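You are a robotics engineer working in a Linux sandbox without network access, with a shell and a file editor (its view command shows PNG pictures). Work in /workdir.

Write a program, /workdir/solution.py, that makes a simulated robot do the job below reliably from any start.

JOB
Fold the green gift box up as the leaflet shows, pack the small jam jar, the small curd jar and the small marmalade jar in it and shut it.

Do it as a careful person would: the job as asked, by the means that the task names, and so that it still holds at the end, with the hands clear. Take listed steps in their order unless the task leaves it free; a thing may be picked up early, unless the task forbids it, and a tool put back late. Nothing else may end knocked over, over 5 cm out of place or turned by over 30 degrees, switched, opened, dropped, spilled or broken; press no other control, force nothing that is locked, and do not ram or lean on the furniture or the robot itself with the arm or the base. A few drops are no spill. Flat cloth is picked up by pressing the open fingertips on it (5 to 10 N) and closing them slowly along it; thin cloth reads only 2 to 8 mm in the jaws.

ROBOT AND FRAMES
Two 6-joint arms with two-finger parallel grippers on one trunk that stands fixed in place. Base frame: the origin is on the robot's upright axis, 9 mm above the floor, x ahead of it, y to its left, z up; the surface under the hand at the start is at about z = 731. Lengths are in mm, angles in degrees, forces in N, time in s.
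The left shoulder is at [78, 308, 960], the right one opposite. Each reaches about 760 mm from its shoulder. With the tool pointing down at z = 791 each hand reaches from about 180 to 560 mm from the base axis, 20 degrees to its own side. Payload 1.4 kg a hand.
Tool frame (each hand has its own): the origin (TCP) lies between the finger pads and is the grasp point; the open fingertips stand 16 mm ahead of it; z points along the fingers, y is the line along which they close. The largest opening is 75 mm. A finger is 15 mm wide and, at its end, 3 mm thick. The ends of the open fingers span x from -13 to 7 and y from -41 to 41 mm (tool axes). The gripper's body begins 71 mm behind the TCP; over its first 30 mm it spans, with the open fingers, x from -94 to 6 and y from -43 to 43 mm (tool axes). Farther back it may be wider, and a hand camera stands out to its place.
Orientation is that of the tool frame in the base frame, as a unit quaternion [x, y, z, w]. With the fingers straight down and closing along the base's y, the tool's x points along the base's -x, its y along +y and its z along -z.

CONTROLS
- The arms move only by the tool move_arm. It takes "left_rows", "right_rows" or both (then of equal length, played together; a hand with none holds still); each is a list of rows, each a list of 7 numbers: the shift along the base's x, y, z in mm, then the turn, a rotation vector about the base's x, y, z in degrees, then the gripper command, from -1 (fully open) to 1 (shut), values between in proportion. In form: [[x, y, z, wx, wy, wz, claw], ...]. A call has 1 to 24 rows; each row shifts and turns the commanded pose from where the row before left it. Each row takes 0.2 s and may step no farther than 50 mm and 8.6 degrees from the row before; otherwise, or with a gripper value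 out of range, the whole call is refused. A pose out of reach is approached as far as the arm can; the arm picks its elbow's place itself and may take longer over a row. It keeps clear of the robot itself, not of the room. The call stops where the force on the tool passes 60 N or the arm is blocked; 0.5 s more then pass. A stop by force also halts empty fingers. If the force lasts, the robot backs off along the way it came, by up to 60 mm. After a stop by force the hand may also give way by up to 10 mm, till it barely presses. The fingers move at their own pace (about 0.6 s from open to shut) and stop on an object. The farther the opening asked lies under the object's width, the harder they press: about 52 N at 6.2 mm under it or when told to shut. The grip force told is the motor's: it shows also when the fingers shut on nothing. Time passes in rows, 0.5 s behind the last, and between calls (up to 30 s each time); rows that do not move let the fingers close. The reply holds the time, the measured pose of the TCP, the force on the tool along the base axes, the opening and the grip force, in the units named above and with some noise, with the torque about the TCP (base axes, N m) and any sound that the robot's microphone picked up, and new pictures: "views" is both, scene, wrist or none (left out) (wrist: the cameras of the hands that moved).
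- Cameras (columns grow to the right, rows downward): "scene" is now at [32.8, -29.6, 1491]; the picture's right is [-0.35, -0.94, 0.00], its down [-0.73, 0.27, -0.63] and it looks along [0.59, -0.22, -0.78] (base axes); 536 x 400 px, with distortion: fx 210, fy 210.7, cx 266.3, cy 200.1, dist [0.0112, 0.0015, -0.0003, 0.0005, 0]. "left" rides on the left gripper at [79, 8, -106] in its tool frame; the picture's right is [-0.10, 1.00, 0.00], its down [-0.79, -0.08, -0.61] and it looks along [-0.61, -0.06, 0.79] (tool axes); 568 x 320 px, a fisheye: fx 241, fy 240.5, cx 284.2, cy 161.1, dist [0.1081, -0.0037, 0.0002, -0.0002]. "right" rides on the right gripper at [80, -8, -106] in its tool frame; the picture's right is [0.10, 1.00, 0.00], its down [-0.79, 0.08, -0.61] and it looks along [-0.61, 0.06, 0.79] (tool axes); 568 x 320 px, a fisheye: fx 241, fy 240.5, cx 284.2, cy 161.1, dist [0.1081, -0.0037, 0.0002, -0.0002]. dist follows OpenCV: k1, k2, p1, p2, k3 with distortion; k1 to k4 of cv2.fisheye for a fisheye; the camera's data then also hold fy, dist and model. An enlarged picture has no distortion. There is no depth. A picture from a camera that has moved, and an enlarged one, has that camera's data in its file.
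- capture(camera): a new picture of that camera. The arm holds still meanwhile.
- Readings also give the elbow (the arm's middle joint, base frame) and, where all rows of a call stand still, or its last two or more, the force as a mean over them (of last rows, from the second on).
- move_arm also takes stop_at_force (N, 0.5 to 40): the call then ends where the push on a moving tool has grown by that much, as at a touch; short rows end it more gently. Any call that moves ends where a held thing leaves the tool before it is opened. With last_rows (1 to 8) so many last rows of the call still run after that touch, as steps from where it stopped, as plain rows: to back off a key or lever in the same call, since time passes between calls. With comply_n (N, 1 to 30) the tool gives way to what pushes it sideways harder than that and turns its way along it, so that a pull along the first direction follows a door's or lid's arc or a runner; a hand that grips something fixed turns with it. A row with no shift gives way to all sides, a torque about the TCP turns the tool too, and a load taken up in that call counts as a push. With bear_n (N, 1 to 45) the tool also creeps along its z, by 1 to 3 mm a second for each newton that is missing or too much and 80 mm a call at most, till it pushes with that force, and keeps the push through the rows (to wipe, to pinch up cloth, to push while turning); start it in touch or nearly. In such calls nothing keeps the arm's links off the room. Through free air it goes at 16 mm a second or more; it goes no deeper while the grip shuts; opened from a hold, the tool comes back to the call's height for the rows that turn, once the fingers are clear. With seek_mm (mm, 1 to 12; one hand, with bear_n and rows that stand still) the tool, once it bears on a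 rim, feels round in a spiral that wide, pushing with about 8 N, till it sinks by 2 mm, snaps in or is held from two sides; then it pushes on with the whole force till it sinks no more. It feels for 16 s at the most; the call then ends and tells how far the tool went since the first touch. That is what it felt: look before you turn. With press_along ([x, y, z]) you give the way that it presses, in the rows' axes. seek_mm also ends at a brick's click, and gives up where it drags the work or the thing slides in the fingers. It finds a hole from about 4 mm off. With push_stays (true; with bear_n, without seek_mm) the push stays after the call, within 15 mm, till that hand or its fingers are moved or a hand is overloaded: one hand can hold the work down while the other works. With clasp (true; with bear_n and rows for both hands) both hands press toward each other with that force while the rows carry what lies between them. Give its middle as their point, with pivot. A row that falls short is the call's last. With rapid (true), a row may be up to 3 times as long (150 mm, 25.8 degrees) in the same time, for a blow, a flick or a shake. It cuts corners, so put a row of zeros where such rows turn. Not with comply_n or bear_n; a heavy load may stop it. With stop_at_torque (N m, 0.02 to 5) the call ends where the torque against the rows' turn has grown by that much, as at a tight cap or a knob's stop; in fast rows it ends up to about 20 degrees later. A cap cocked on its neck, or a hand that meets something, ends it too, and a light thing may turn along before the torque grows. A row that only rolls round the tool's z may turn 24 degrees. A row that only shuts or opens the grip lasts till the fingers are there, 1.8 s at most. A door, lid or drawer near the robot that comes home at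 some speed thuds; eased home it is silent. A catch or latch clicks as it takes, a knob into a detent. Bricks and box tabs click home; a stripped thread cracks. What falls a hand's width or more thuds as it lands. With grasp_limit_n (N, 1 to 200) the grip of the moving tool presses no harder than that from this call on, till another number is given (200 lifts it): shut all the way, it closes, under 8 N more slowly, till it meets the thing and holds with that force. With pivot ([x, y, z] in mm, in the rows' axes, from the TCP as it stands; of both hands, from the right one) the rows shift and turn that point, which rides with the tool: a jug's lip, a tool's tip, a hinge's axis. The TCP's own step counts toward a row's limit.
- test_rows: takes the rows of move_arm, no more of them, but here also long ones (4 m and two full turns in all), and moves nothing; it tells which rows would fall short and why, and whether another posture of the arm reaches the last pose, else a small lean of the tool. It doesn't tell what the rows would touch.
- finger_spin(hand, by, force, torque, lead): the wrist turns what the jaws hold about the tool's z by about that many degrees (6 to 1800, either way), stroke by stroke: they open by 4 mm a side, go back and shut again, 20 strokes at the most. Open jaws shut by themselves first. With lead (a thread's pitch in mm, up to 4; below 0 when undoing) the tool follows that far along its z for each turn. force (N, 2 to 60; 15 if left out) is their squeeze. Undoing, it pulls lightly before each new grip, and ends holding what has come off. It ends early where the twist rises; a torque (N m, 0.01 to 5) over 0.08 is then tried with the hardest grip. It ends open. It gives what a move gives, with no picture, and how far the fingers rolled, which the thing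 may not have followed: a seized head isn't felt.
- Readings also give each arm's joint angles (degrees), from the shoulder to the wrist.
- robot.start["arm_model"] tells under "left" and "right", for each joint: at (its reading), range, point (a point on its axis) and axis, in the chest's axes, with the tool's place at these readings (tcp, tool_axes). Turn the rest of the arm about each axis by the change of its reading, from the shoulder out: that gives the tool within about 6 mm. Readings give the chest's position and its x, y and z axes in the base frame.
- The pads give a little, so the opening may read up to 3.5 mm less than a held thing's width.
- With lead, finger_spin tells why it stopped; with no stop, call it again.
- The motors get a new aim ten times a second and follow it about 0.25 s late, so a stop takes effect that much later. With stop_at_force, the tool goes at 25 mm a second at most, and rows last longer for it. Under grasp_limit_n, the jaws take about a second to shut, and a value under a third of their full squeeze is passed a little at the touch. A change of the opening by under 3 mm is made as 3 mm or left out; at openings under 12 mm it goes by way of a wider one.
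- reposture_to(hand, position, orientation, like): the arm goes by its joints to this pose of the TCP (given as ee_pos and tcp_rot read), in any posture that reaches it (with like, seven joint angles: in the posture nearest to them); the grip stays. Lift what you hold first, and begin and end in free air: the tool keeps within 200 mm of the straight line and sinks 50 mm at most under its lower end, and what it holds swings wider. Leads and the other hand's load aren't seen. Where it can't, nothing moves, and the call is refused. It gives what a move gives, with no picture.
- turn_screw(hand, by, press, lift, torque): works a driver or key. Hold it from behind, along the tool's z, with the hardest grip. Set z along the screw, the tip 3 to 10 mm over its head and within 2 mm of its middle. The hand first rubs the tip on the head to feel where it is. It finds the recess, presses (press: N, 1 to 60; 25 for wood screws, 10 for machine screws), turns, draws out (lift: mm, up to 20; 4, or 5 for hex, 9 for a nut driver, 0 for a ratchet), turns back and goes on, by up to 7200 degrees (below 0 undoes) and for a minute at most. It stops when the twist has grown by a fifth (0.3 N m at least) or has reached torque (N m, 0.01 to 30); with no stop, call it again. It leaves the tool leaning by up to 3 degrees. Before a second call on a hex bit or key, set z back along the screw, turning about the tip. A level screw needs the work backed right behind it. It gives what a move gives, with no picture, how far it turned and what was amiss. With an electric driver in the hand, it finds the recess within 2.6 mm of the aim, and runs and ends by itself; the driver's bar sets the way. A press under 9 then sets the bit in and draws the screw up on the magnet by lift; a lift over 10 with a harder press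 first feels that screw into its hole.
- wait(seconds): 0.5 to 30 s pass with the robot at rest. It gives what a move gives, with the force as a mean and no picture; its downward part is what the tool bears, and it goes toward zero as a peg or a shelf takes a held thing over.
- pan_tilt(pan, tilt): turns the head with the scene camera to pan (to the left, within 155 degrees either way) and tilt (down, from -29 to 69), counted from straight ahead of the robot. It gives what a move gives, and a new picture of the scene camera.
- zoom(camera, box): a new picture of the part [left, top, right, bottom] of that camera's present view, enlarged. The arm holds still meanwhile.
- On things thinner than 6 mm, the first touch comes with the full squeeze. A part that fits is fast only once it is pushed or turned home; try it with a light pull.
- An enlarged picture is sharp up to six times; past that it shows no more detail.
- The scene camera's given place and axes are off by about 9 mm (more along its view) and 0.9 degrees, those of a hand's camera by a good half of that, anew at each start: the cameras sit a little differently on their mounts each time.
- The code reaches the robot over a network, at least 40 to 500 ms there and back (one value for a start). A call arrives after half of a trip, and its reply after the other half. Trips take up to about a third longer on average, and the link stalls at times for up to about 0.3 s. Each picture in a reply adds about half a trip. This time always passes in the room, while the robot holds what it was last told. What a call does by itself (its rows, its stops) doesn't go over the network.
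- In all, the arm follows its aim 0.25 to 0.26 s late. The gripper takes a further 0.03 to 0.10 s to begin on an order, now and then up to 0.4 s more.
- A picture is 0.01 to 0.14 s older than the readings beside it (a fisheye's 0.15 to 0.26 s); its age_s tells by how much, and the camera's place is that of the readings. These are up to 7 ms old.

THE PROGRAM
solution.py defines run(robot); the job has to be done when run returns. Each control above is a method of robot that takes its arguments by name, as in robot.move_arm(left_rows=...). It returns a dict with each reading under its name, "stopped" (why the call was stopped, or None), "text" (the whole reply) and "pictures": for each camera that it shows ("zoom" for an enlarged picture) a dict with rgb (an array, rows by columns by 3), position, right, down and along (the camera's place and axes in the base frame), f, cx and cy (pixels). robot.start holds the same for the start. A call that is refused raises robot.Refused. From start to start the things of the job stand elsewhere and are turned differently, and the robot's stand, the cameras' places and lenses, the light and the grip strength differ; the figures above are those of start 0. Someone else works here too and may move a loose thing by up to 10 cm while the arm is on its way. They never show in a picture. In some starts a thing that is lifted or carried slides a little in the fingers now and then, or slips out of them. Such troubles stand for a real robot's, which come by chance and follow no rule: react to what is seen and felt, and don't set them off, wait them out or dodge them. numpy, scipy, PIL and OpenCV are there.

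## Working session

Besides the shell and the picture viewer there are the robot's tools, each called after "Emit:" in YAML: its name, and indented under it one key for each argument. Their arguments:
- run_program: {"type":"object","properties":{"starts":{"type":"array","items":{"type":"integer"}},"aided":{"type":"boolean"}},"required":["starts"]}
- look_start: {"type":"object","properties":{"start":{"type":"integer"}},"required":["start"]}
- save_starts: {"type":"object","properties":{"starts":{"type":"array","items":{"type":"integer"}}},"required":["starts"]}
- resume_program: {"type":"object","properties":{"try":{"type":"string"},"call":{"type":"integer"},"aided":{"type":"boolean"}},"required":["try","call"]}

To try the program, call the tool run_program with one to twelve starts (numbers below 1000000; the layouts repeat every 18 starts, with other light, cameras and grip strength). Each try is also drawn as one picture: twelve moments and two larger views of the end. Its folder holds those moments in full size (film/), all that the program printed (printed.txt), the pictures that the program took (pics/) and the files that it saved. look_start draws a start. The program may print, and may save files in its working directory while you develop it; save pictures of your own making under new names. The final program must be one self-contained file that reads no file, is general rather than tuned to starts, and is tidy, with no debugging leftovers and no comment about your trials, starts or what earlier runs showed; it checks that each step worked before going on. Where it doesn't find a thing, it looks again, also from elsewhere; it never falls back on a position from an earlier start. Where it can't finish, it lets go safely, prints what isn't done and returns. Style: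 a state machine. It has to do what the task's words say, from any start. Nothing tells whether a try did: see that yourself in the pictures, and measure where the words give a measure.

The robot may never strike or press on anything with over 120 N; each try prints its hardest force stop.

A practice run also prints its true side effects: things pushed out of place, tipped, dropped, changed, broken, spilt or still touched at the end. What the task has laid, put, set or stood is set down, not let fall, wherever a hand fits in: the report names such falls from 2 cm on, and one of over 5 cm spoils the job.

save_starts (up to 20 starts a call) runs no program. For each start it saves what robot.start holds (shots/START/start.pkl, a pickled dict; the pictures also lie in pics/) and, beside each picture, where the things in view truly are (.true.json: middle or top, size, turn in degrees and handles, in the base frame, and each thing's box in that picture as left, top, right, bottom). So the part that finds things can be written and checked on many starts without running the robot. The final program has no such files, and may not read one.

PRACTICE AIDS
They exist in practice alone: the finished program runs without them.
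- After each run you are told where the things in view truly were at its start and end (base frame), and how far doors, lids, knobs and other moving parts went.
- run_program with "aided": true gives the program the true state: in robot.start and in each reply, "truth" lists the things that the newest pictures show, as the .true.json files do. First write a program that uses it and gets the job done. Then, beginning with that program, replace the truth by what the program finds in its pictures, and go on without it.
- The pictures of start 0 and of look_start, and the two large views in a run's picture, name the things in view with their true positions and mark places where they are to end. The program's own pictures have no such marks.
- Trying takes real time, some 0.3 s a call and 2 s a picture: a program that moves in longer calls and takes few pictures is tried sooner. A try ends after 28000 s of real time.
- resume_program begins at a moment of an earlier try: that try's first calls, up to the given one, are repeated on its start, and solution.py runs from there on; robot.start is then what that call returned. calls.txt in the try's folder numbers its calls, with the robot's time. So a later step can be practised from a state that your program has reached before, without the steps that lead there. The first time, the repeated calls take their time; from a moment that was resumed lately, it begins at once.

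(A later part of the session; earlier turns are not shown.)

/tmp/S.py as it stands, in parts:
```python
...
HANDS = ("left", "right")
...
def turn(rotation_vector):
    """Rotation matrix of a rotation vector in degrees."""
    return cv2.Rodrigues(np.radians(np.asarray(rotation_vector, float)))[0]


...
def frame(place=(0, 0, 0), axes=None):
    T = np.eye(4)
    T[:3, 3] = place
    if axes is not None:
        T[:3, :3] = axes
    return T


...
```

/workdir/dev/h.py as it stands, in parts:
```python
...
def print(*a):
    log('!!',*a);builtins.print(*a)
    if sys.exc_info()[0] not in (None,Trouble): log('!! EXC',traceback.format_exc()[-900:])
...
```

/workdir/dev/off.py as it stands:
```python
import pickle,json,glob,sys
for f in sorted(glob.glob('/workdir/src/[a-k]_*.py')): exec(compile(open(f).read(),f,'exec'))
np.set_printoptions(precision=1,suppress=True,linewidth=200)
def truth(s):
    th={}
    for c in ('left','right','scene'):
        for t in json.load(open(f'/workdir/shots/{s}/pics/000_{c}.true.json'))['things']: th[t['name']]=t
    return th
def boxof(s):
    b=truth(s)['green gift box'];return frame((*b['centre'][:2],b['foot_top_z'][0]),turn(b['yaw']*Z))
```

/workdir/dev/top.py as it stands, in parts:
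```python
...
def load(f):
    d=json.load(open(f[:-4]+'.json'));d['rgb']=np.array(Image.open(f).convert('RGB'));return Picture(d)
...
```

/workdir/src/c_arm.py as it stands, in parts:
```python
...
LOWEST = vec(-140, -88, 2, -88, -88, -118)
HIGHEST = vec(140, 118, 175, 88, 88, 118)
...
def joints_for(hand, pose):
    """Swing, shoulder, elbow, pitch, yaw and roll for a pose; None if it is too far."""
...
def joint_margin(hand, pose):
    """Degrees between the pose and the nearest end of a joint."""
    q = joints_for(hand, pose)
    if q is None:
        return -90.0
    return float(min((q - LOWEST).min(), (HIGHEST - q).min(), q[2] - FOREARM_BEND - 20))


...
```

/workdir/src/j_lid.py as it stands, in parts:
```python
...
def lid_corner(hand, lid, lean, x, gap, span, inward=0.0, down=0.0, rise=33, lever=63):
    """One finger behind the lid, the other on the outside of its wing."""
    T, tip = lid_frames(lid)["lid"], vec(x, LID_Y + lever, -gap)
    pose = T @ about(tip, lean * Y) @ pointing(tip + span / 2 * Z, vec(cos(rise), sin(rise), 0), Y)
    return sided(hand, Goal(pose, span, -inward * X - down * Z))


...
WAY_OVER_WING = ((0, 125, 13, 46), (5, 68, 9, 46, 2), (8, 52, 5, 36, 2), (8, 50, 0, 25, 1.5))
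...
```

```bash
cd /workdir && cat dev/lv.py; python3 dev/lv.py 139_start75 88 103; python3 - <<'E'
import pickle
L=pickle.load(open('/workdir/runs/139_start75/looks.pkl','rb'))
for i in list(range(88,101))+list(range(116,128)): print(i,L[i]['out'][2:4],{k:round(v) for k,v in L[i]['folds'].items() if k in('lid','flap','left wing','right wing')}, L[i]['camera'][:3,3].round())
E
grep -n "def find_box" -A48 src/d_table.py
```

```text
# usage: lv.py run i j ... : overlays of looks (red: before, yellow: after)
exec(open('/workdir/dev/off.py').read())
def getpic(L):
    p=Picture.__new__(Picture);p.__dict__.update(L['pic']);p.rgb=p.rgb.astype(np.float32);return p
def after(L,change=None):
    c=L['out'][0] if change is None else change
    return nudged(L['camera'],c),{**L['folds'],**{n:L['folds'][n]+d for n,d in zip(L['free'],c[6:])}}
def draw(p,*states,S=2):
    im=cv2.resize(np.clip(p.rgb,0,255).astype(np.uint8),None,fx=S,fy=S,interpolation=cv2.INTER_CUBIC)
    for (cam,folds),col in zip(states,((255,0,0),(255,255,0))):
        for x,y in green_outline(p,cam,folds)[:,4:6]: cv2.circle(im,(int((x+.5)*S),int((y+.5)*S)),1,col,-1)
    return im
if __name__=='__main__':
    Ls=pickle.load(open(glob.glob(f'/workdir/runs/{sys.argv[1]}*/looks.pkl')[0],'rb'))
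    ims=[draw(getpic(Ls[int(i)]),(Ls[int(i)]['camera'],Ls[int(i)]['folds']),after(Ls[int(i)])) for i in sys.argv[2:]]
    im=np.concatenate(ims,0)
    cv2.imwrite('/workdir/view/lv.png',im[...,::-1])
88 (64, 333) {'lid': 18, 'flap': 69, 'left wing': 88, 'right wing': 88} [   1. -494.  753.]
89 (45, 388) {'lid': -19, 'flap': 69, 'left wing': 52, 'right wing': 55} [   1. -494.  753.]
90 (60, 325) {'lid': -19, 'flap': 69, 'left wing': 88, 'right wing': 55} [   1. -494.  753.]
91 (46, 359) {'lid': -19, 'flap': 69, 'left wing': 88, 'right wing': 88} [   1. -494.  753.]
92 (45, 341) {'lid': 38, 'flap': 62, 'left wing': 88, 'right wing': 88} [   1. -494.  753.]
93 (13, 285) {'lid': -24, 'flap': 70, 'left wing': 52, 'right wing': 53} [   1. -494.  753.]
94 (63, 370) {'lid': 18, 'flap': 69, 'left wing': 88, 'right wing': 88} [   1. -494.  753.]
95 (41, 96) {'lid': 18, 'flap': 69, 'left wing': 88, 'right wing': 88} [556.  31. 366.]
96 (44, 72) {'lid': -19, 'flap': 69, 'left wing': 52, 'right wing': 55} [556.  31. 366.]
97 (44, 72) {'lid': -19, 'flap': 69, 'left wing': 88, 'right wing': 55} [556.  31. 366.]
98 (44, 70) {'lid': -19, 'flap': 69, 'left wing': 88, 'right wing': 88} [556.  31. 366.]
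99 (43, 98) {'lid': 38, 'flap': 62, 'left wing': 88, 'right wing': 88} [556.  31. 366.]
100 (42, 94) {'lid': 18, 'flap': 69, 'left wing': 88, 'right wing': 88} [556.  31. 366.]
116 (176, 200) {'lid': 91, 'flap': 88, 'left wing': 87, 'right wing': 88} [ 249. -134.   59.]
117 (106, 188) {'lid': 38, 'flap': 62, 'left wing': 87, 'right wing': 88} [ 249. -134.   59.]
118 (98, 182) {'lid': 56, 'flap': 52, 'left wing': 87, 'right wing': 88} [ 249. -134.   59.]
119 (141, 168) {'lid': 72, 'flap': 103, 'left wing': 87, 'right wing': 88} [ 249. -134.   59.]
120 (166, 197) {'lid': 81, 'flap': 98, 'left wing': 87, 'right wing': 88} [ 249. -134.   59.]
121 (176, 200) {'lid': 91, 'flap': 88, 'left wing': 87, 'right wing': 88} [ 249. -134.   59.]
122 (200, 217) {'lid': 91, 'flap': 88, 'left wing': 87, 'right wing': 88} [ 249. -135.   58.]
123 (129, 208) {'lid': 38, 'flap': 62, 'left wing': 87, 'right wing': 88} [ 249. -135.   58.]
124 (121, 210) {'lid': 56, 'flap': 52, 'left wing': 87, 'right wing': 88} [ 249. -135.   58.]
125 (194, 209) {'lid': 72, 'flap': 103, 'left wing': 87, 'right wing': 88} [ 249. -135.   58.]
126 (199, 216) {'lid': 81, 'flap': 98, 'left wing': 87, 'right wing': 88} [ 249. -135.   58.]
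127 (200, 217) {'lid': 91, 'flap': 88, 'left wing': 87, 'right wing': 88} [ 249. -135.   58.]
59:def find_box(picture, camera, folds, near, reach, swing):
60-    """How well the box is seen at best within reach (mm) and swing (degrees) of near, and its place there."""
61-    rgb, held = top_view(picture, camera, near[2, 3])
62-    votes = np.where(picture.is_card(rgb), 1, -1 * (rgb.max(-1) > 90)) * held
63-    votes, best, place = np.pad(votes.astype(np.float32), 66), 0.0, near
64-    within = (np.linalg.norm(GRID - near[:2, 3], axis=-1) < reach).astype(np.uint8)
65-    for angle in range(-swing, swing + 1, 3):
66-        turned = near @ frame(axes=turn(angle * Z))
67-        shape = draw_box(turned, folds, camera[:3, 3], (133, 133), near[:2, 3] - 66 * CELL)
68-        scores = cv2.matchTemplate(votes, (2.0 * shape - grown(shape, 4)).astype(np.float32), cv2.TM_CCORR)
69-        _, score, _, (column, row) = cv2.minMaxLoc(scores / shape.sum(), within)
70-        if score > best:
71-            best, place = score, frame((*GRID[row, column], near[2, 3]), turned[:3, :3])
72-    return best, place
73-
74-
75-class Table:
76-    """The table's near edge, its ends and the leaflet that stands on it.
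77-
78-    Its frame has x pointing across the table from the near edge, and y along that edge.
79-    """
80-
81-    def __init__(self, picture, camera, blank):
82-        rgb, held = top_view(picture, camera, blank[2, 3])
83-        shown = held & (grown(draw_box(blank, {}, camera[:3, 3], held.shape, GRID[0, 0]), 3) == 0)
84-        rgb, cells = cv2.blur(rgb, (3, 3))[shown], at_height(GRID[shown], 0)
85-        grey = np.ptp(rgb, axis=1) < 0.08 * rgb.max(1) + 8
86-        votes = np.where(grey | (rgb.min(1) > 175), rgb.min(1) > 115, -1)
87-        marks = np.arange(-1000, 1000, CELL)
88-
89-        def near_edge(angle):
90-            counts = np.histogram(cells @ vec(cos(angle), sin(angle), 0), marks, weights=votes)[0]
91-            rise = np.convolve(counts, [1] * 5 + [-1] * 5, "same")
92-            return rise.max(), marks[rise.argmax()] + 5, angle
93-
94-        _, distance, angle = max(map(near_edge, range(-50, 51)))
95-        self.frame = frame(axes=turn(angle * Z)) @ frame(distance * X)
96-        depth, along, _ = carry(inverse(self.frame), cells).T
97-        band = (depth > 15) & (depth < 400)
98-        total = np.cumsum(np.histogram(along[band], marks, weights=np.minimum(votes, 0.3)[band])[0] - 0.1)
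99-        last = np.argmax(total - np.minimum.accumulate(total))
100-        self.ends = marks[np.argmin(total[:last + 1]) + 1], marks[last]
101-        drawn = picture.is_card(rgb) & (depth > 250) & (along > self.ends[0] + 150) & (along < self.ends[1] - 150)
102-        self.leaflet = None
103-        if drawn.sum() > 50:
104-            foot = np.percentile(depth[drawn], 2)
105-            right, left = np.percentile(along[drawn & (depth < foot + 110)], (1, 99))
106-            self.leaflet = foot - 40, right - 35, left + 55
107-
```

View /workdir/view/lv.png

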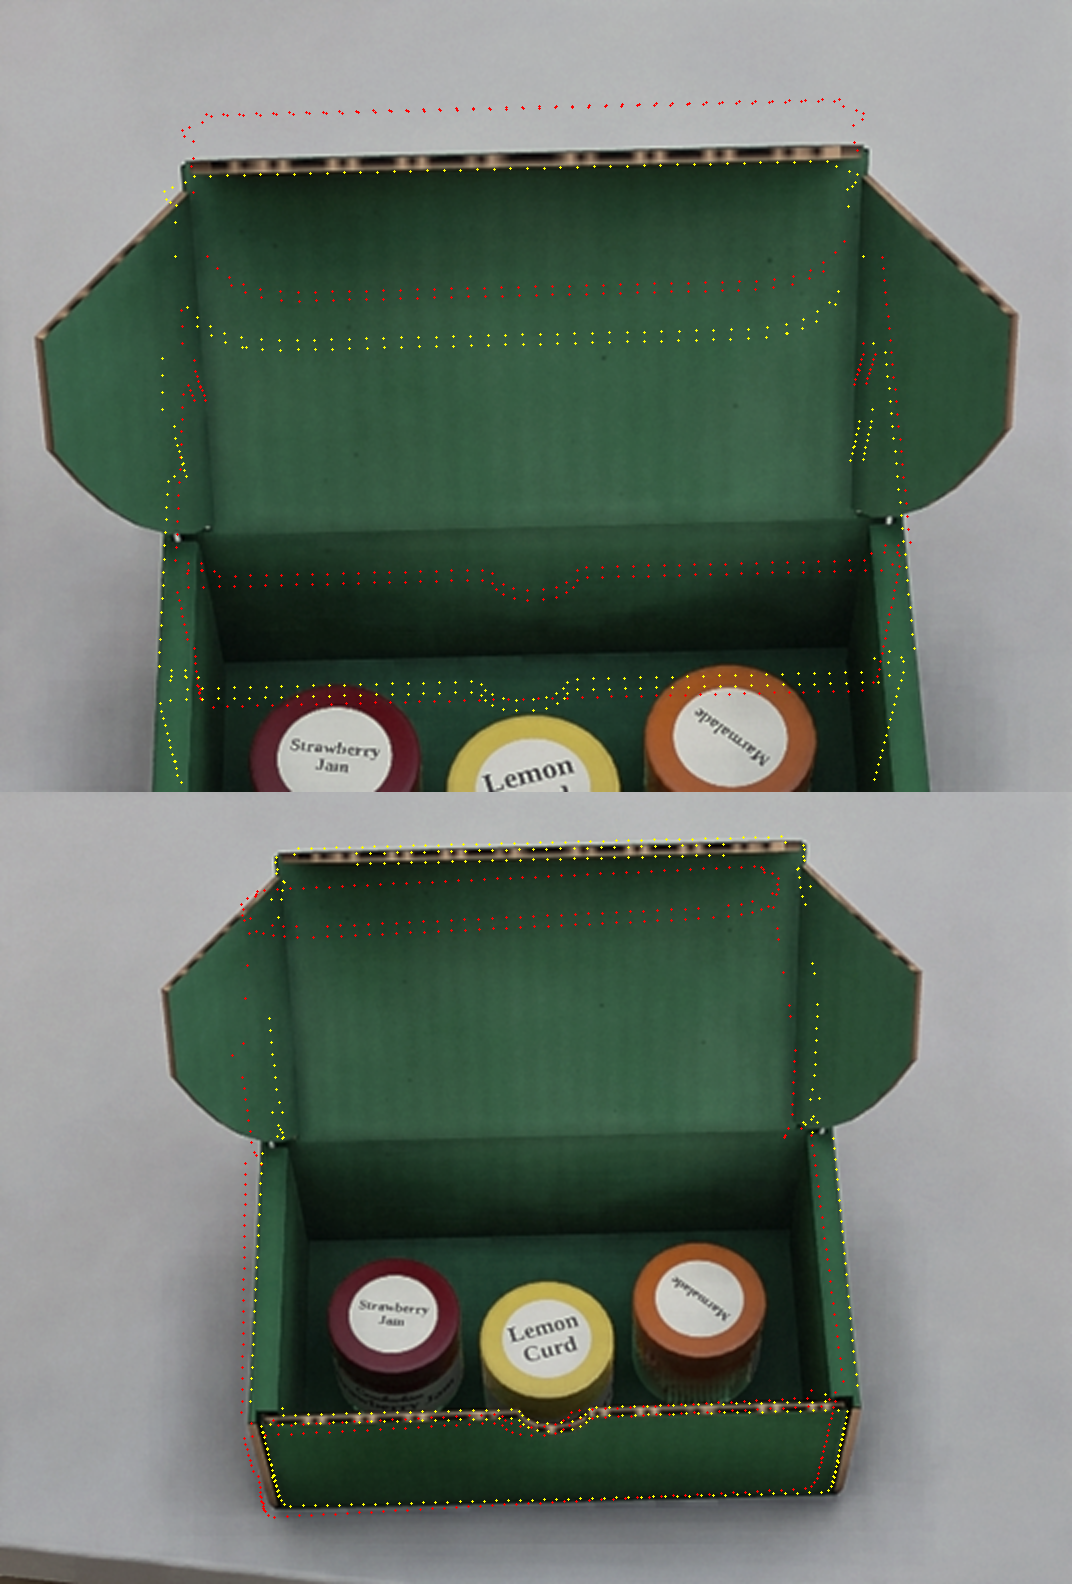

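```bash
cd /workdir && cat > /tmp/ev.py <<'E'
import pickle,glob,itertools,numpy as np,re
for d in sorted(glob.glob('runs/12[29]_*')+glob.glob('runs/139_*')):
    try: L=pickle.load(open(d+'/looks.pkl','rb'))
    except Exception: continue
    log=open(d+'/log.txt').read()
    for _,g in itertools.groupby(enumerate(L),key=lambda il:id(il[1]['pic'])):
        g=list(g)
        if len(g)<2: continue
        sh=lambda l:l['out'][2]/(l['out'][3]+10); ev=lambda l:2*l['out'][2]-l['out'][3]
        a=max(g,key=lambda il:sh(il[1])); b=max(g,key=lambda il:ev(il[1])+8*(il[0]==g[0][0]))
        fo=lambda l:{**l['folds'],**{n:l['folds'][n]+x for n,x in zip(l['free'],l['out'][0][6:])}}
        fa,fb=fo(a[1]),fo(b[1])
        df={k:(round(fa[k]),round(fb[k])) for k in fa if abs(fa[k]-fb[k])>9}
        if df:
            m=re.search(rf'.* #{g[0][0]} .*',log)
            print(d[5:],a[1]['out'][2:4],b[1]['out'][2:4],df,'|',m and m[0].strip()[:110])
E
python3 /tmp/ev.py; cat dev/dry.py
```

```text
122_start36 (97, 113) (99, 117) {'flap': (98, 88)} | 509 look look_at_lid r #82 97/113 err[-5.8  5.2] -0.2 lid=88 flap=98
122_start40 (130, 143) (132, 147) {'flap': (103, 88)} | 510 look look_at_lid r #92 130/143 err[-7.4 -0.1] -0.3 lid=87 flap=103/88
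122_start48 (192, 207) (232, 253) {'lid': (91, 74), 'flap': (88, 98)} | 505 look search_box s #100 192/207 err[ 5.7 -0.8] 0.1 lid=91 flap=88
122_start51 (211, 225) (209, 223) {'flap': (98, 88)} | 522 look look_at_lid r #92 211/225 err[1.4 6.4] -1.2 lid=89 flap=98/88
122_start52 (123, 141) (121, 139) {'flap': (103, 88)} | 500 look look_at_lid r #89 123/141 err[-6.5 -4.3] -0.2 lid=88 flap=103
129_start55 (109, 143) (108, 142) {'flap': (98, 88)} | 533 look look_at_lid r #91 109/143 err[-5.3 -2.4] -0.1 lid=89 flap=98
129_start55 (129, 154) (131, 157) {'flap': (88, 98)} | 542 look look_at_lid r #97 129/154 err[-4.6 -3. ] -0.4 lid=91 flap=88/88
129_start56 (218, 223) (223, 229) {'flap': (98, 88)} | 535 look look_at_lid r #97 218/223 err[-0.2  2.1] 0.1 lid=89 flap=98/88
129_start57 (217, 222) (214, 219) {'flap': (98, 88)} | 556 look look_at_lid r #98 217/222 err[3.7 6.1] 0.1 lid=89/91 flap=98/88
129_start64 (306, 535) (352, 635) {'back': (29, 90), 'left front ear': (85, -33), 'left back ear': (85, -28), 'right front ear': (85, -34), 'right back ear': (87, -27)} | 277 look search_box s #44 306/535 err[13.5 -5.5] -1.0 front=89 back=29 lfe=85/-34 lbe=85 rfe=85/-34 rbe=87
129_start67 (269, 294) (312, 345) {'lid': (72, 33), 'flap': (103, 58)} | 505 look search_box s #94 269/294 err[-7.3  4.7] 0.7 lid=72 flap=103
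129_start67 (303, 330) (316, 349) {'lid': (91, 74), 'flap': (88, 99)} | 521 look search_box s #113 303/330 err[-7.7  4.2] 0.7 lid=91 flap=88
129_start68 (16, 244) (12, 196) {'lid': (36, 49)} | 470 LOST lead_wings_in #84 [(16, 244), (12, 196)] box 314 163 -110 t7 lw=94 lid=3 flap=59 lt=94 lbe=90 li=85 l
129_start68 (41, 110) (36, 97) {'lid': (43, 3), 'left wing': (88, 53), 'right wing': (88, 53)} | 490 LOST search_box #93 [(32, 116), (36, 97), (38, 114), (36, 148), (27, 97), (41, 110)] box 315 164 -110 lw=9
129_start68 (101, 146) (113, 176) {'flap': (98, 88)} | 573 look look_at_lid r #118 101/146 err[ 1.6 -5.8] -1.9 lid=88 flap=98/88
129_start71 (178, 193) (180, 201) {'flap': (98, 88)} | 559 look look_at_lid r #100 178/193 err[-7.8  0.7] -0.6 lid=89 flap=98/88
129_start79 (272, 289) (268, 285) {'flap': (98, 88)} | 548 look search_box s #108 272/289 err[0.3 0.1] 0.9 lid=90 flap=98
139_start72 (206, 212) (210, 217) {'flap': (98, 88)} | 562 look look_at_lid r #98 206/212 err[-4.3  3.6] -0.7 lid=89 flap=98/88
139_start72 (239, 264) (235, 261) {'flap': (98, 86)} | 566 look search_box s #104 239/264 err[-5.2  3.5] -0.4 lid=89 flap=98
139_start74 (137, 189) (142, 198) {'flap': (103, 88)} | 540 look look_at_lid r #97 137/189 err[0.6 8.2] -0.7 lid=88/91 flap=103/88
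139_start74 (242, 264) (241, 265) {'flap': (86, 98)} | 553 look search_box s #110 242/264 err[-0.3  6.7] -0.4 lid=89 flap=86
139_start75 (194, 209) (200, 217) {'lid': (73, 91), 'flap': (103, 88)} | 618 look look_at_lid r #122 194/209 err[2.1 9.5] 0.1 lid=73/92 flap=103/88
139_start75 (198, 213) (196, 212) {'flap': (88, 98)} | 642 look look_at_lid r #140 198/213 err[2.1 9. ] 0.2 lid=91 flap=88/88
139_start75 (248, 315) (270, 351) {'lid': (88, 31), 'flap': (98, 58)} | 646 look search_box s #146 248/315 err[1.9 5.7] 0.4 lid=88 flap=98
139_start81 (187, 198) (194, 206) {'flap': (98, 88)} | 517 look look_at_lid r #94 187/198 err[ 9.9 -6.9] -0.9 lid=88 flap=98
139_start81 (206, 215) (204, 216) {'flap': (88, 98)} | 526 look look_at_lid r #100 206/215 err[10.  -6.7] -1.1 lid=91 flap=88
139_start83 (188, 208) (191, 213) {'flap': (98, 88)} | 526 look look_at_lid r #105 188/208 err[-0.9 -2.5] -0.9 lid=89 flap=98/88
139_start83 (303, 323) (301, 322) {'flap': (88, 98)} | 530 look search_box s #111 303/323 err[-3.2 -5.1] -0.5 lid=89 flap=88
139_start87 (134, 144) (131, 141) {'flap': (98, 88)} | 496 look look_at_lid r #94 134/144 err[2.4 2.9] 0.0 lid=89 flap=98/88
# kinematic dry run: python3 dev/dry.py "0,1,2" [until] [v]
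exec(open('/workdir/dev/off.py').read())
import re
src=open('/workdir/dev/chk.py').read();exec(src[src.index('def hand_parts'):src.index('def check')])
from scipy.spatial import cKDTree
TAB={0:(288,-6.5,-70,440,-295,102),1:(307,-7,-107,442,-380,7),2:(287,-13.5,-55,470,-171,233),3:(315,-7.5,50,430,-125,275),4:(280,-4,-75,470,-291,116),5:(220,1.5,68,510,-140,250),6:(280,-10,-75,465,-250,153),7:(352,13.5,-25,470,-275,130),8:(272,-13.5,25,455,-88,305),9:(290,-10.5,-30,473,-219,180),10:(245,-3,15,494,-200,190),11:(192,12,90,459,20,420),12:(297,-1,130,505,-75,335),13:(120,-32,200,498,44,450),14:(310,12.5,97,468,-63,335),15:(232,5,120,430,-190,210),16:(195,0,0,447,-215,185),17:(210,-12,82,478,-98,305)}
LAY=pickle.load(open('/workdir/dev/layouts.pkl','rb'))
def obj(C,d): o=C.__new__(C);o.__dict__.update(d);return o
def table_of(s):
    d,a,c,f,r,l=TAB[s];return obj(Table,dict(frame=frame(axes=turn(a*Z))@frame(d*X),ends=(c-620,c+620),leaflet=(f,r,l)))
_P={}
def parts(h,w):
    k=(h,round(w/5)*5)
    if k not in _P: _P[k]=np.concatenate(list(hand_parts(k[1],1 if h=='right' else -1).values()))[::3]
    return _P[k]
def who():
    f=sys._getframe(2)
    while f.f_code.co_name in('go','move','travel','settle','call','work','play'): f=f.f_back
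    return f'{f.f_code.co_name}:{f.f_lineno}'
class Dry(Rig):
    def __init__(s,k):
        s.estimate=Estimate();B,_,jars=LAY[k];s.estimate.values[:4]=*B[:3,3],heading(B)
        s.jars=[vec(*j,B[2,3]+20) for j in jars];s.folds=dict.fromkeys(PANELS,0.);s.clicks=0;s.table=table_of(k)
        s.trim={h:np.zeros(6) for h in HANDS};s.lead={h:np.zeros(6) for h in HANDS};s.goal=dict.fromkeys(HANDS)
        s.aim={h:s.box@aside(s,h) for h in HANDS};s.opening=dict.fromkeys(HANDS,75.);s.wanted={h:joints_for(h,s.aim[h]) for h in HANDS}
        s.at=dict(s.aim);s.op=dict(s.opening);s.held={};s.notes=[];s.rows=0;s.calls=0;s.looks=0;s.tracks=[]
    def reading(s,h): return s.at[h]
    def width(s,h): return 66 if sys._getframe(1).f_code.co_name=='prise_up' else 42.4 if h in s.held else max(s.op[h],3)
    def aim_for(s,h,g): s.wanted[h]=s.joints(h,g.pose);return link_frames(h,s.wanted[h])[-1]
    def glance(s,*a): pass
    def look(s,*a,**k): s.looks+=1
    def picture(s,*a,**k): return None
    def view(s,h): return None,None
    def call(s,control,**a):
        w=who();worst={};s.calls+=1
        def note(k,v,lim):
            if v<lim: worst[k]=min(worst.get(k,99),v)
        hs=[h for h in HANDS if h+'_rows' in a]
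        for rows in zip(*[a[h+'_rows'] for h in hs]):
            s.rows+=1
            for h,r in zip(hs,rows):
                assert np.linalg.norm(r[:3])<=50 and np.linalg.norm(r[3:6])<=8.6,(w,r)
                s.at[h]=nudged(s.at[h]@inverse(TIP),np.array(r[:6]))@TIP;s.op[h]=(1-r[6])*37.5
                near=[i for i,j in enumerate(s.jars) if np.linalg.norm(j-s.at[h][:3,3])<12]
                if s.op[h]<42 and near and h not in s.held: s.held[h]=near[0]
                if s.op[h]>44: s.held.pop(h,None)
                if h in s.held: s.jars[s.held[h]]=carry(s.at[h],(-3,0,0))
            W={h:carry(s.at[h],parts(h,s.width(h))) for h in HANDS}
            note('hands',cKDTree(W['left']).query(W['right'],distance_upper_bound=99)[0].min(),22)
            for h in hs:
                H=h[0].upper();P=parts(h,s.width(h));hi=P[:,2]<-28
                note(H+'jm',joint_margin(h,s.at[h]),6);note(H+'trunk',trunk_gap(s.at[h]),22)
                note(H+'table',W[h][hi,2].min()-s.box[2,3],7)
                low=W[h][:,2]<s.box[2,3]+290
                if low.any(): note(H+'leaflet',s.table.leaflet_gap(W[h][low]).min(),5)
                if max(map(abs,s.folds.values()))>10:
                    for n,d in panel_dist(carry(inverse(s.box),W[h]),s.folds).items(): note(H+SH(n),d.min(),5)
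                for i,j in enumerate(s.jars):
                    if np.linalg.norm((j-s.at[h][:3,3])[:2])>14: note(H+'jar',np.hypot(np.maximum(0,np.linalg.norm((W[h]-j)[:,:2],axis=1)-21.5),np.maximum(0,abs((W[h]-j)[:,2])-20)).min(),10)
        if worst: s.notes.append((w,worst))
        return dict(stopped=None,text='')
def jars_on_table(job):
    rig=job.rig;rig.travel({hand: aside(rig, hand) for hand in HANDS});return [j.copy() for j in rig.jars if not in_box(rig,Jar(j,0,True,1))]
def find_jars(*a): return [Jar(j.copy(),0,True,1) for j in RIG.jars]
def require_fold(*a): pass
def ranged(*a): return None
def search_box(rig,*a): rig.travel({hand: aside(rig, hand) for hand in HANDS})
def draw(img,rig,job,first):
    px=lambda p:np.round(np.array([700-np.asarray(p)[...,1],950-np.asarray(p)[...,0]]).T*0.3).astype(np.int32)
    T=job.table
    if first:
        cv2.polylines(img,[px(carry(T.frame,[(0,T.ends[0],0),(0,T.ends[1],0),(620,T.ends[1],0),(620,T.ends[0],0)]))],True,(0,0,0))
        f,r,l=T.leaflet;cv2.polylines(img,[px(carry(T.frame,[(f,r,0),(f,l,0)]))],True,(0,0,0),2)
        for part in work_area(T,rig.box,job.plan): cv2.polylines(img,[px(part[:,0])],True,(220,200,160))
    for o in box_outlines(rig.folds): cv2.polylines(img,[px(carry(rig.box,o))],True,(0,160,0) if first else (200,0,0))
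    for j in rig.jars: cv2.circle(img,tuple(px(j).tolist()),6,(0,140,255) if first else (0,0,200),-1 if first else 1)
if __name__=='__main__':
  ks=eval('['+sys.argv[1]+']') if sys.argv[1]!='all' else range(18);until=sys.argv[2] if len(sys.argv)>2 else 'END';verbose=len(sys.argv)>3;tiles=[]
  for k in ks:
    RIG=r=Dry(k);job=Job(r);job.table=r.table;job.plan=make_plan(job.table,r.box)
    print('==',k,*[f'{p[:2,3]} {heading(p):.0f}' for p in job.plan],end=' ')
    img=np.full((270,420,3),255,np.uint8);draw(img,r,job,True);cv2.putText(img,str(k),(5,20),0,.6,(0,0,0));out=[];drawn=False
    for st in list(State)[1:-1]:
        if st.name==until: break
        r.notes=[];c=r.calls
        try: job.state=st;STEPS[st].work(job)
        except Trouble as e:
            import traceback;out.append(f'  {st.name} FAILED {e} '+' '.join(f'{f.name}:{f.lineno}' for f in traceback.extract_tb(e.__traceback__)[1:4]));break
        finally:
            for w,n in r.notes:
                n={a:b for a,b in n.items() if verbose or a[1:] in('ands','jm','trunk','table','leaflet','jar')}
                if n: out.append(f'  {st.name} {w} '+' '.join(f'{a}={b:.0f}' for a,b in n.items()))
        if st.name=='PLACE': print('slides',r.calls-c,end=' ');draw(img,r,job,False);drawn=True
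    if not drawn: draw(img,r,job,False)
    print('calls',r.calls,'rows',r.rows,'looks',r.looks);[print(o) for o in out];tiles.append(img)
  tiles+=[tiles[0]*0]*(-len(tiles)%3);cv2.imwrite('/workdir/view/dry.png',np.vstack([np.hstack(tiles[i:i+3]) for i in range(0,len(tiles),3)]))
```

```bash
cd /workdir && cat src/g_plan.py
```

```text
# ---------------------------------------------------------------- where to work

class Plan(NamedTuple):
    """The long walls are raised with the lid toward the right; then the box is turned to face the robot."""
    sideways: np.ndarray
    facing: np.ndarray


FLAT_CORNERS = np.concatenate(box_outlines({}))
BALANCE = vec(0, 55, 0)  # the flat blank's centre of mass
# Points of the box frame that need the table under them, and the room that the hands need.
SIDEWAYS_SUPPORT = at_height(both_halves([(60, -150), (75, -50), (75, 50), (50, 300)]), 0)
FACING_SUPPORT = at_height(both_halves([(93, -65), (93, 50)]), 0)
SIDEWAYS_LANE = at_height([(30, -190), (30, 435), (-80, 435), (-110, -190)], 0)
SIDEWAYS_ROOM = at_height(both_halves([(80, -190), (235, -50), (235, 50), (110, 420)]), 0)
FACING_ROOM = at_height(both_halves([(120, -130), (345, -80), (345, 70), (295, 115), (120, 240)]), 0)


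def offset(place, other):
    """Distance and turn from one place of the box to another."""
    return np.linalg.norm((other - place)[:2, 3]), abs(wrap(heading(other) - heading(place)))


def blank_path(table, first, last):
    """Places through which the flat blank can slide without touching the leaflet."""
    distance, angle = offset(first, last)
    path = [first]
    for share in np.linspace(0, 1, math.ceil(max(distance / 25, angle / 6)) + 1)[1:]:
        place = between(first, last, share)
        while table.leaflet_gap(carry(place, FLAT_CORNERS)).min() < 12:
            place = shifted(place, *(-3 * table.frame[:3, 0]))
        path.append(place)
    return path


def make_plan(table, blank):
    def best_place(wish, support, room):
        def place(change):
            return frame((*(wish[:2] + change[:2]), blank[2, 3]), turn((wish[2] + change[2]) * Z))

        def cost(change):
            lacking = (max(0, -table.margin(carry(place(change), support)).min())
                       + max(0, -table.leaflet_gap(carry(place(change), room)).min()))
            return np.sum((change / (30, 25, 4)) ** 2) + 2 * lacking

        changes = itertools.product(range(-40, 91, 10), range(-45, 46, 15), range(-9, 10, 3))
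        return place(min(map(np.array, changes), key=cost))

    return Plan(best_place(vec(395, 0, -175), SIDEWAYS_SUPPORT, SIDEWAYS_ROOM),
                best_place(vec(420, 0, -90), FACING_SUPPORT, FACING_ROOM))


def work_area(table, blank, plan):
    """The outline of all that the blank and the hands sweep."""
    points = [carry(place, FLAT_CORNERS) for place in blank_path(table, blank, plan.sideways)]
    points += [carry(between(plan.sideways, plan.facing, share), FACING_ROOM * (0.75 + 0.25 * share))
               for share in (0, 0.5, 1)] + [carry(plan.sideways, SIDEWAYS_LANE)]
    return list(map(hull, points))


def hull(points):
    return cv2.convexHull(points[:, :2].astype(np.float32))


def gap_to(area, point):
    return -max(cv2.pointPolygonTest(part, (float(point[0]), float(point[1])), True) for part in area)


# ---------------------------------------------------------------- sliding the flat blank
# Two fingertips glide on the table in opposite corners of the blank's outline and take it along.
# A corner is given as the place where a finger lands and the place where it then sits.

FRONT_CORNER, BACK_CORNER = vec((152, -67), (142, -57)), vec((152, 67), (142, 57))
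WING_CORNER, FLAP_CORNER = vec((130, 123), (106, 118)), vec((93, 219), (82, 211))
NOTCH = vec((0, -123), (0, -108))
CORNER_PAIRS = [(a * (side, 1), b * (-side, 1)) for side in (1, -1) for pair in (
    (FRONT_CORNER, BACK_CORNER), (FRONT_CORNER, WING_CORNER), (FRONT_CORNER, FLAP_CORNER),
    (WING_CORNER, WING_CORNER), (NOTCH, WING_CORNER), (NOTCH, FLAP_CORNER)) for a, b in (pair, pair[::-1])]


def gliding(hand, place, spot):
    tip = carry(place, (*spot, 0))
    toe, reach = outward(hand, tip)
    lean = max(0, reach - 465) / 4.3 - np.clip((290 - tip[0]) / 1.7, 0, 40)
    return leaning(hand, tip + 6 * abs(sin(lean)) * Z, lean, -toe)


class Style(NamedTuple):
    """How far gliding fingers may lean, sink and pull out of a corner, and how much that has to gain."""
    lean: float
    wedge: float
    pull: float
    price: float


STYLES = Style(17, 0.42, 0.2, 0), Style(27, 0.5, 0.2, 12), Style(27, 0.5, 1, 30), Style(38, 0.7, 0.2, 35)


def can_glide(table, pair, first, last, style):
    """Whether the fingers get the blank from place to place.

    One that is pushed ahead of its wrist would wedge, and the notch doesn't keep the other one in its corner.
    """
    tips, notched = [], any(spot[0] == 0 for spot, _ in pair)
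    for hand, (spot, _) in zip(HANDS, pair):
        pose = gliding(hand, last, spot)
        tips.append(pose[:3, 3])
        if (joint_margin(hand, pose) < 4 or pose[2, 2] > -cos(style.lean) or pose[0, 3] < 245
                or table.margin(tips[-1]) < 20 or table.leaflet_gap(carry(pose, HAND_CORNERS)).min() < 10):
            return False
        levers = tip_levers(hand, joints_for(hand, pose))[0]
        sinking, step = (levers[:, 2] / STIFFNESS) @ levers, carry(last, (*spot, 0)) - carry(first, (*spot, 0))
        length = np.linalg.norm(step)
        if (sinking @ step > sinking[2] * (style.wedge * length + 1)
                or notched and np.sign(spot[0]) * step @ last[:3, 0] > style.pull * length + 1):
            return False
    return tips[0][1] - tips[1][1] > 215


class Slide(NamedTuple):
    remaining: float
    corners: dict
    path: list


def remoteness(place, target):
    return math.hypot(*vec(*offset(place, target)) * (1, 4))


def possible_slides(table, blank, target, style):
    """For the straight way, and for ways that pass nearer to the robot, the slide that gets farthest."""
    least_margin = min(45, table.margin(carry(blank, BALANCE)) - 1)
    for detour in (0, 25, 60, 120):
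        path, slides = blank_path(table, blank, shifted(target, -detour, 0, 0)), []
        for pair in CORNER_PAIRS:
            for count, (first, last) in enumerate(zip([blank] + path, path), 1):
                if table.margin(carry(last, BALANCE)) < least_margin or not can_glide(table, pair, first, last, style):
                    break
                slides.append(Slide(remoteness(last, target), dict(zip(HANDS, pair)), path[:count]))
        if slides:
            yield min(slides, key=lambda slide: slide.remaining)


def best_slide(table, blank, target):
    """The slide that promises most together with the next one; None if none gets nearer."""
    best, least = None, math.inf
    for style in STYLES:
        for slide in possible_slides(table, blank, target, style) if least > style.price else ():
            if slide.remaining < remoteness(blank, target) - 8:
                after = [following.remaining for following in possible_slides(table, slide.path[-1], target, style)]
                prospect = min(after + [slide.remaining]) + 0.2 * slide.remaining + style.price
                if prospect < least:
                    best, least = slide, prospect
    return best


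def spanned_by(a, b):
    """The frame on the table midway between two points, with x along them."""
    return frame((*(a + b) / 2, 0), turn(math.degrees(math.atan2(*(b - a)[::-1])) * Z))


def slide_blank(rig, corners, path):
    def pose(hand, place, seated):
        return inverse(rig.box) @ gliding(hand, place, corners[hand][seated])

    rig.travel({hand: Goal(up(pose(hand, rig.box, 0), 70), 0) for hand in HANDS})
    for hand in HANDS:
        rig.look(hand)
    require(offset(rig.box, path[0])[0] < 30, "the blank has moved")
    path[0] = rig.box
    rig.move({hand: [up(pose(hand, rig.box, 0), 12)] for hand in HANDS})
    rig.settle(*HANDS, tolerance=3)
    rig.move({hand: [Goal(pose(hand, rig.box, 0), push=-3 * Z)] for hand in HANDS}, speed=40)

    floor, drag = {hand: -rig.lag(hand)[2] for hand in HANDS}, dict.fromkeys(HANDS, 2.0)

    def glide(place, ways):
        """Each finger learns from its lag how hard the table drags at it."""
        goals = {}
        for hand, way in ways.items():
            seated = pose(hand, place, 1)
            inward = unit((seated - pose(hand, place, 0))[:3, 3]) + unit((pose(OTHER[hand], place, 1) - seated)[:3, 3])
            down = 2.8 - 0.8 * (rig.box[0, :3] @ way)
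            goals[hand] = [Goal(up(seated, floor[hand]), push=drag[hand] * way + 0.75 * inward - down * Z)]
        rig.move(goals, speed=60)
        for hand, way in ways.items():
            drag[hand] = np.clip(drag[hand] + 0.09 * rig.lag(hand) @ way, 0.2, 7)

    places = path[:1] + [between(a, b, share) for a, b in zip(path, path[1:]) for share in (0.5, 1)]
    for place in places:
        steps = {hand: (pose(hand, place, 1) - rig.goal[hand].pose)[:3, 3] * (1, 1, 0) for hand in HANDS}
        ways = {hand: step / max(3, np.linalg.norm(step)) for hand, step in steps.items()}
        for _ in range(4):
            glide(place, ways)
            if max(rig.lag(hand) @ ways[hand] for hand in HANDS) < (4 if place is places[-1] else 10):
                break
    place = (spanned_by(*(rig.pose(hand)[:2, 3] for hand in HANDS))
             @ inverse(spanned_by(*(corners[hand][1] for hand in HANDS))))
    rig.move({hand: [rig.pose(hand), up(rig.pose(hand), 15), up(rig.pose(hand), 80)] for hand in HANDS})
    rig.expect_box(10, 4, rig.box @ place)
    for hand in HANDS:
        rig.look(hand)


def place_blank(job):
    rig, target = job.rig, job.plan.sideways
    for _ in range(6):
        slide = remoteness(rig.box, target) > 22 and best_slide(job.table, rig.box, target)
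        if not slide:
            break
        slide_blank(rig, slide.corners, slide.path)
    require(remoteness(rig.box, target) < 50, "the blank doesn't slide to its place")
```

```bash
cd /workdir && grep -n "find_box" src/*.py; cat dev/off.py; cat > /tmp/r.py <<'E'
exec(open('/workdir/dev/off.py').read())
print(LOWEST,HIGHEST)
for x,y,yaw in ((435,10,-88),(435,10,-84),(450,0,-90),(410,0,-90),(390,0,-90),(410,0,-97)):
  B=frame((x,y,740),turn(yaw*Z))
  for lid in (-35,-24,-10,0):
    for h in HANDS:
        o=[]
        for st in ((-2,165,11,46),)+WAY_OVER_WING:
            P=B@lid_corner(h,lid,*st).pose
            o.append(round(joint_margin(h,P)))
        print(x,y,yaw,lid,h[0],o,joints_for(h,P),end='   ')
    print()
E
python3 /tmp/r.py; sed -n '/^def joint_margin/,/^def /p' src/c_arm.py
```

```text
src/d_table.py:59:def find_box(picture, camera, folds, near, reach, swing):
src/f_hands.py:88:    sightings = [(*find_box(*view, folds, rig.box, *((500, 180) if flat else (200, 87))), folds) for folds in shapes]
import pickle,json,glob,sys
for f in sorted(glob.glob('/workdir/src/[a-k]_*.py')): exec(compile(open(f).read(),f,'exec'))
np.set_printoptions(precision=1,suppress=True,linewidth=200)
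def truth(s):
    th={}
    for c in ('left','right','scene'):
        for t in json.load(open(f'/workdir/shots/{s}/pics/000_{c}.true.json'))['things']: th[t['name']]=t
    return th
def boxof(s):
    b=truth(s)['green gift box'];return frame((*b['centre'][:2],b['foot_top_z'][0]),turn(b['yaw']*Z))
[-140.  -88.    2.  -88.  -88. -118.] [140. 118. 175.  88.  88. 118.]
435 10 -88 -35 l [-15, -14, -90, -90, -90] None   435 10 -88 -35 r [-90, -90, -90, -90, -90] None   
435 10 -88 -24 l [4, 8, 7, 0, 0] [ -7.   73.5  43.2  87.8  60.8 -90.4]   435 10 -88 -24 r [-3, -1, -4, -90, -90] None   
435 10 -88 -10 l [26, 28, 24, 26, 25] [ -7.5  57.5  70.9  60.3  58.8 -92.7]   435 10 -88 -10 r [20, 25, 25, 20, 20] [ 10.4  63.2  59.6  67.7 -58.6  90.5]   
435 10 -88 0 l [31, 28, 23, 25, 24] [ -8.   49.4  85.2  43.3  57.1 -93.7]   435 10 -88 0 r [31, 29, 25, 27, 27] [ 10.8  54.   76.3  49.5 -57.1  91.5]   
435 10 -84 -35 l [-2, 0, -2, -11, -11] [ -5.9  81.   32.3  98.9  63.9 -93.8]   435 10 -84 -35 r [-90, -90, -90, -90, -90] None   
435 10 -84 -24 l [15, 19, 19, 14, 14] [ -6.4  65.   59.6  74.   62.  -96.9]   435 10 -84 -24 r [-90, -90, -90, -90, -90] None   
435 10 -84 -10 l [28, 21, 17, 19, 18] [ -7.2  52.   81.3  49.3  59.1 -99.6]   435 10 -84 -10 r [9, 13, 13, 7, 7] [ 10.9  71.3  43.8  80.9 -57.8  84. ]   
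435 10 -84 0 l [28, 21, 16, 18, 17] [  -7.8   45.    93.8   33.2   56.8 -100.7]   435 10 -84 0 r [26, 30, 31, 27, 28] [ 11.1  59.6  65.4  60.4 -57.   84.7]   
450 0 -90 -35 l [-90, -90, -90, -90, -90] None   450 0 -90 -35 r [-90, -90, -90, -90, -90] None   
450 0 -90 -24 l [-4, -2, -7, -90, -90] None   450 0 -90 -24 r [-4, -2, -7, -90, -90] None   
450 0 -90 -10 l [20, 24, 25, 19, 20] [ -8.7  64.4  57.2  68.4  58.7 -91.1]   450 0 -90 -10 r [20, 24, 25, 19, 20] [  8.7  64.4  57.2  68.4 -58.7  91.1]   
450 0 -90 0 l [31, 28, 24, 27, 26] [ -9.1  54.9  74.5  49.9  57.1 -92. ]   450 0 -90 0 r [31, 28, 24, 27, 26] [  9.1  54.9  74.5  49.9 -57.1  92. ]   
410 0 -90 -35 l [-10, -8, -11, -90, -90] None   410 0 -90 -35 r [-10, -8, -11, -90, -90] None   
410 0 -90 -24 l [7, 11, 11, 5, 6] [ -8.9  68.1  54.2  82.3  60.8 -90.2]   410 0 -90 -24 r [7, 11, 11, 5, 6] [  8.9  68.1  54.2  82.3 -60.8  90.2]   
410 0 -90 -10 l [27, 28, 24, 26, 25] [ -9.5  54.1  77.4  57.2  58.8 -92.5]   410 0 -90 -10 r [27, 28, 24, 26, 25] [  9.5  54.1  77.4  57.2 -58.8  92.5]   
410 0 -90 0 l [31, 28, 23, 25, 24] [-10.   46.6  90.6  40.8  57.1 -93.6]   410 0 -90 0 r [31, 28, 23, 25, 24] [ 10.   46.6  90.6  40.8 -57.1  93.6]   
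390 0 -90 -35 l [-4, -1, -3, -9, -9] [ -8.9  75.2  45.   96.8  62.2 -88.4]   390 0 -90 -35 r [-4, -1, -3, -9, -9] [  8.9  75.2  45.   96.8 -62.2  88.4]   
390 0 -90 -24 l [11, 15, 16, 12, 12] [ -9.3  62.3  65.8  75.9  60.9 -91. ]   390 0 -90 -24 r [11, 15, 16, 12, 12] [  9.3  62.3  65.8  75.9 -60.9  91. ]   
390 0 -90 -10 l [30, 28, 23, 25, 25] [ -9.9  49.9  85.6  52.5  58.8 -93.4]   390 0 -90 -10 r [30, 28, 23, 25, 25] [  9.9  49.9  85.6  52.5 -58.8  93.4]   
390 0 -90 0 l [31, 28, 23, 24, 23] [-10.5  42.8  97.7  36.7  57.1 -94.5]   390 0 -90 0 r [31, 28, 23, 24, 23] [ 10.5  42.8  97.7  36.7 -57.1  94.5]   
410 0 -97 -35 l [-90, -90, -90, -90, -90] None   410 0 -97 -35 r [8, 12, 12, 6, 7] [  7.3  67.6  59.   81.3 -65.1  98.6]   
410 0 -97 -24 l [-13, -10, -13, -90, -90] None   410 0 -97 -24 r [24, 18, 14, 17, 16] [  7.9  56.6  76.   61.4 -62.7 102.1]   
410 0 -97 -10 l [11, 15, 16, 11, 12] [-10.5  64.5  57.6  76.1  57.4 -81.4]   410 0 -97 -10 r [24, 17, 12, 14, 13] [  8.9  45.7  93.6  38.8 -59.2 104.9]   
410 0 -97 0 l [25, 31, 31, 29, 30] [-10.6  54.9  74.6  58.2  56.8 -82. ]   410 0 -97 0 r [24, 17, 11, 13, 12] [  9.7  39.4 104.5  23.7 -56.3 105.8]   
def joint_margin(hand, pose):
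    """Degrees between the pose and the nearest end of a joint."""
    q = joints_for(hand, pose)
    if q is None:
        return -90.0
    return float(min((q - LOWEST).min(), (HIGHEST - q).min(), q[2] - FOREARM_BEND - 20))


def hand_pose(tip, toe, lean=(0, 0)):
```

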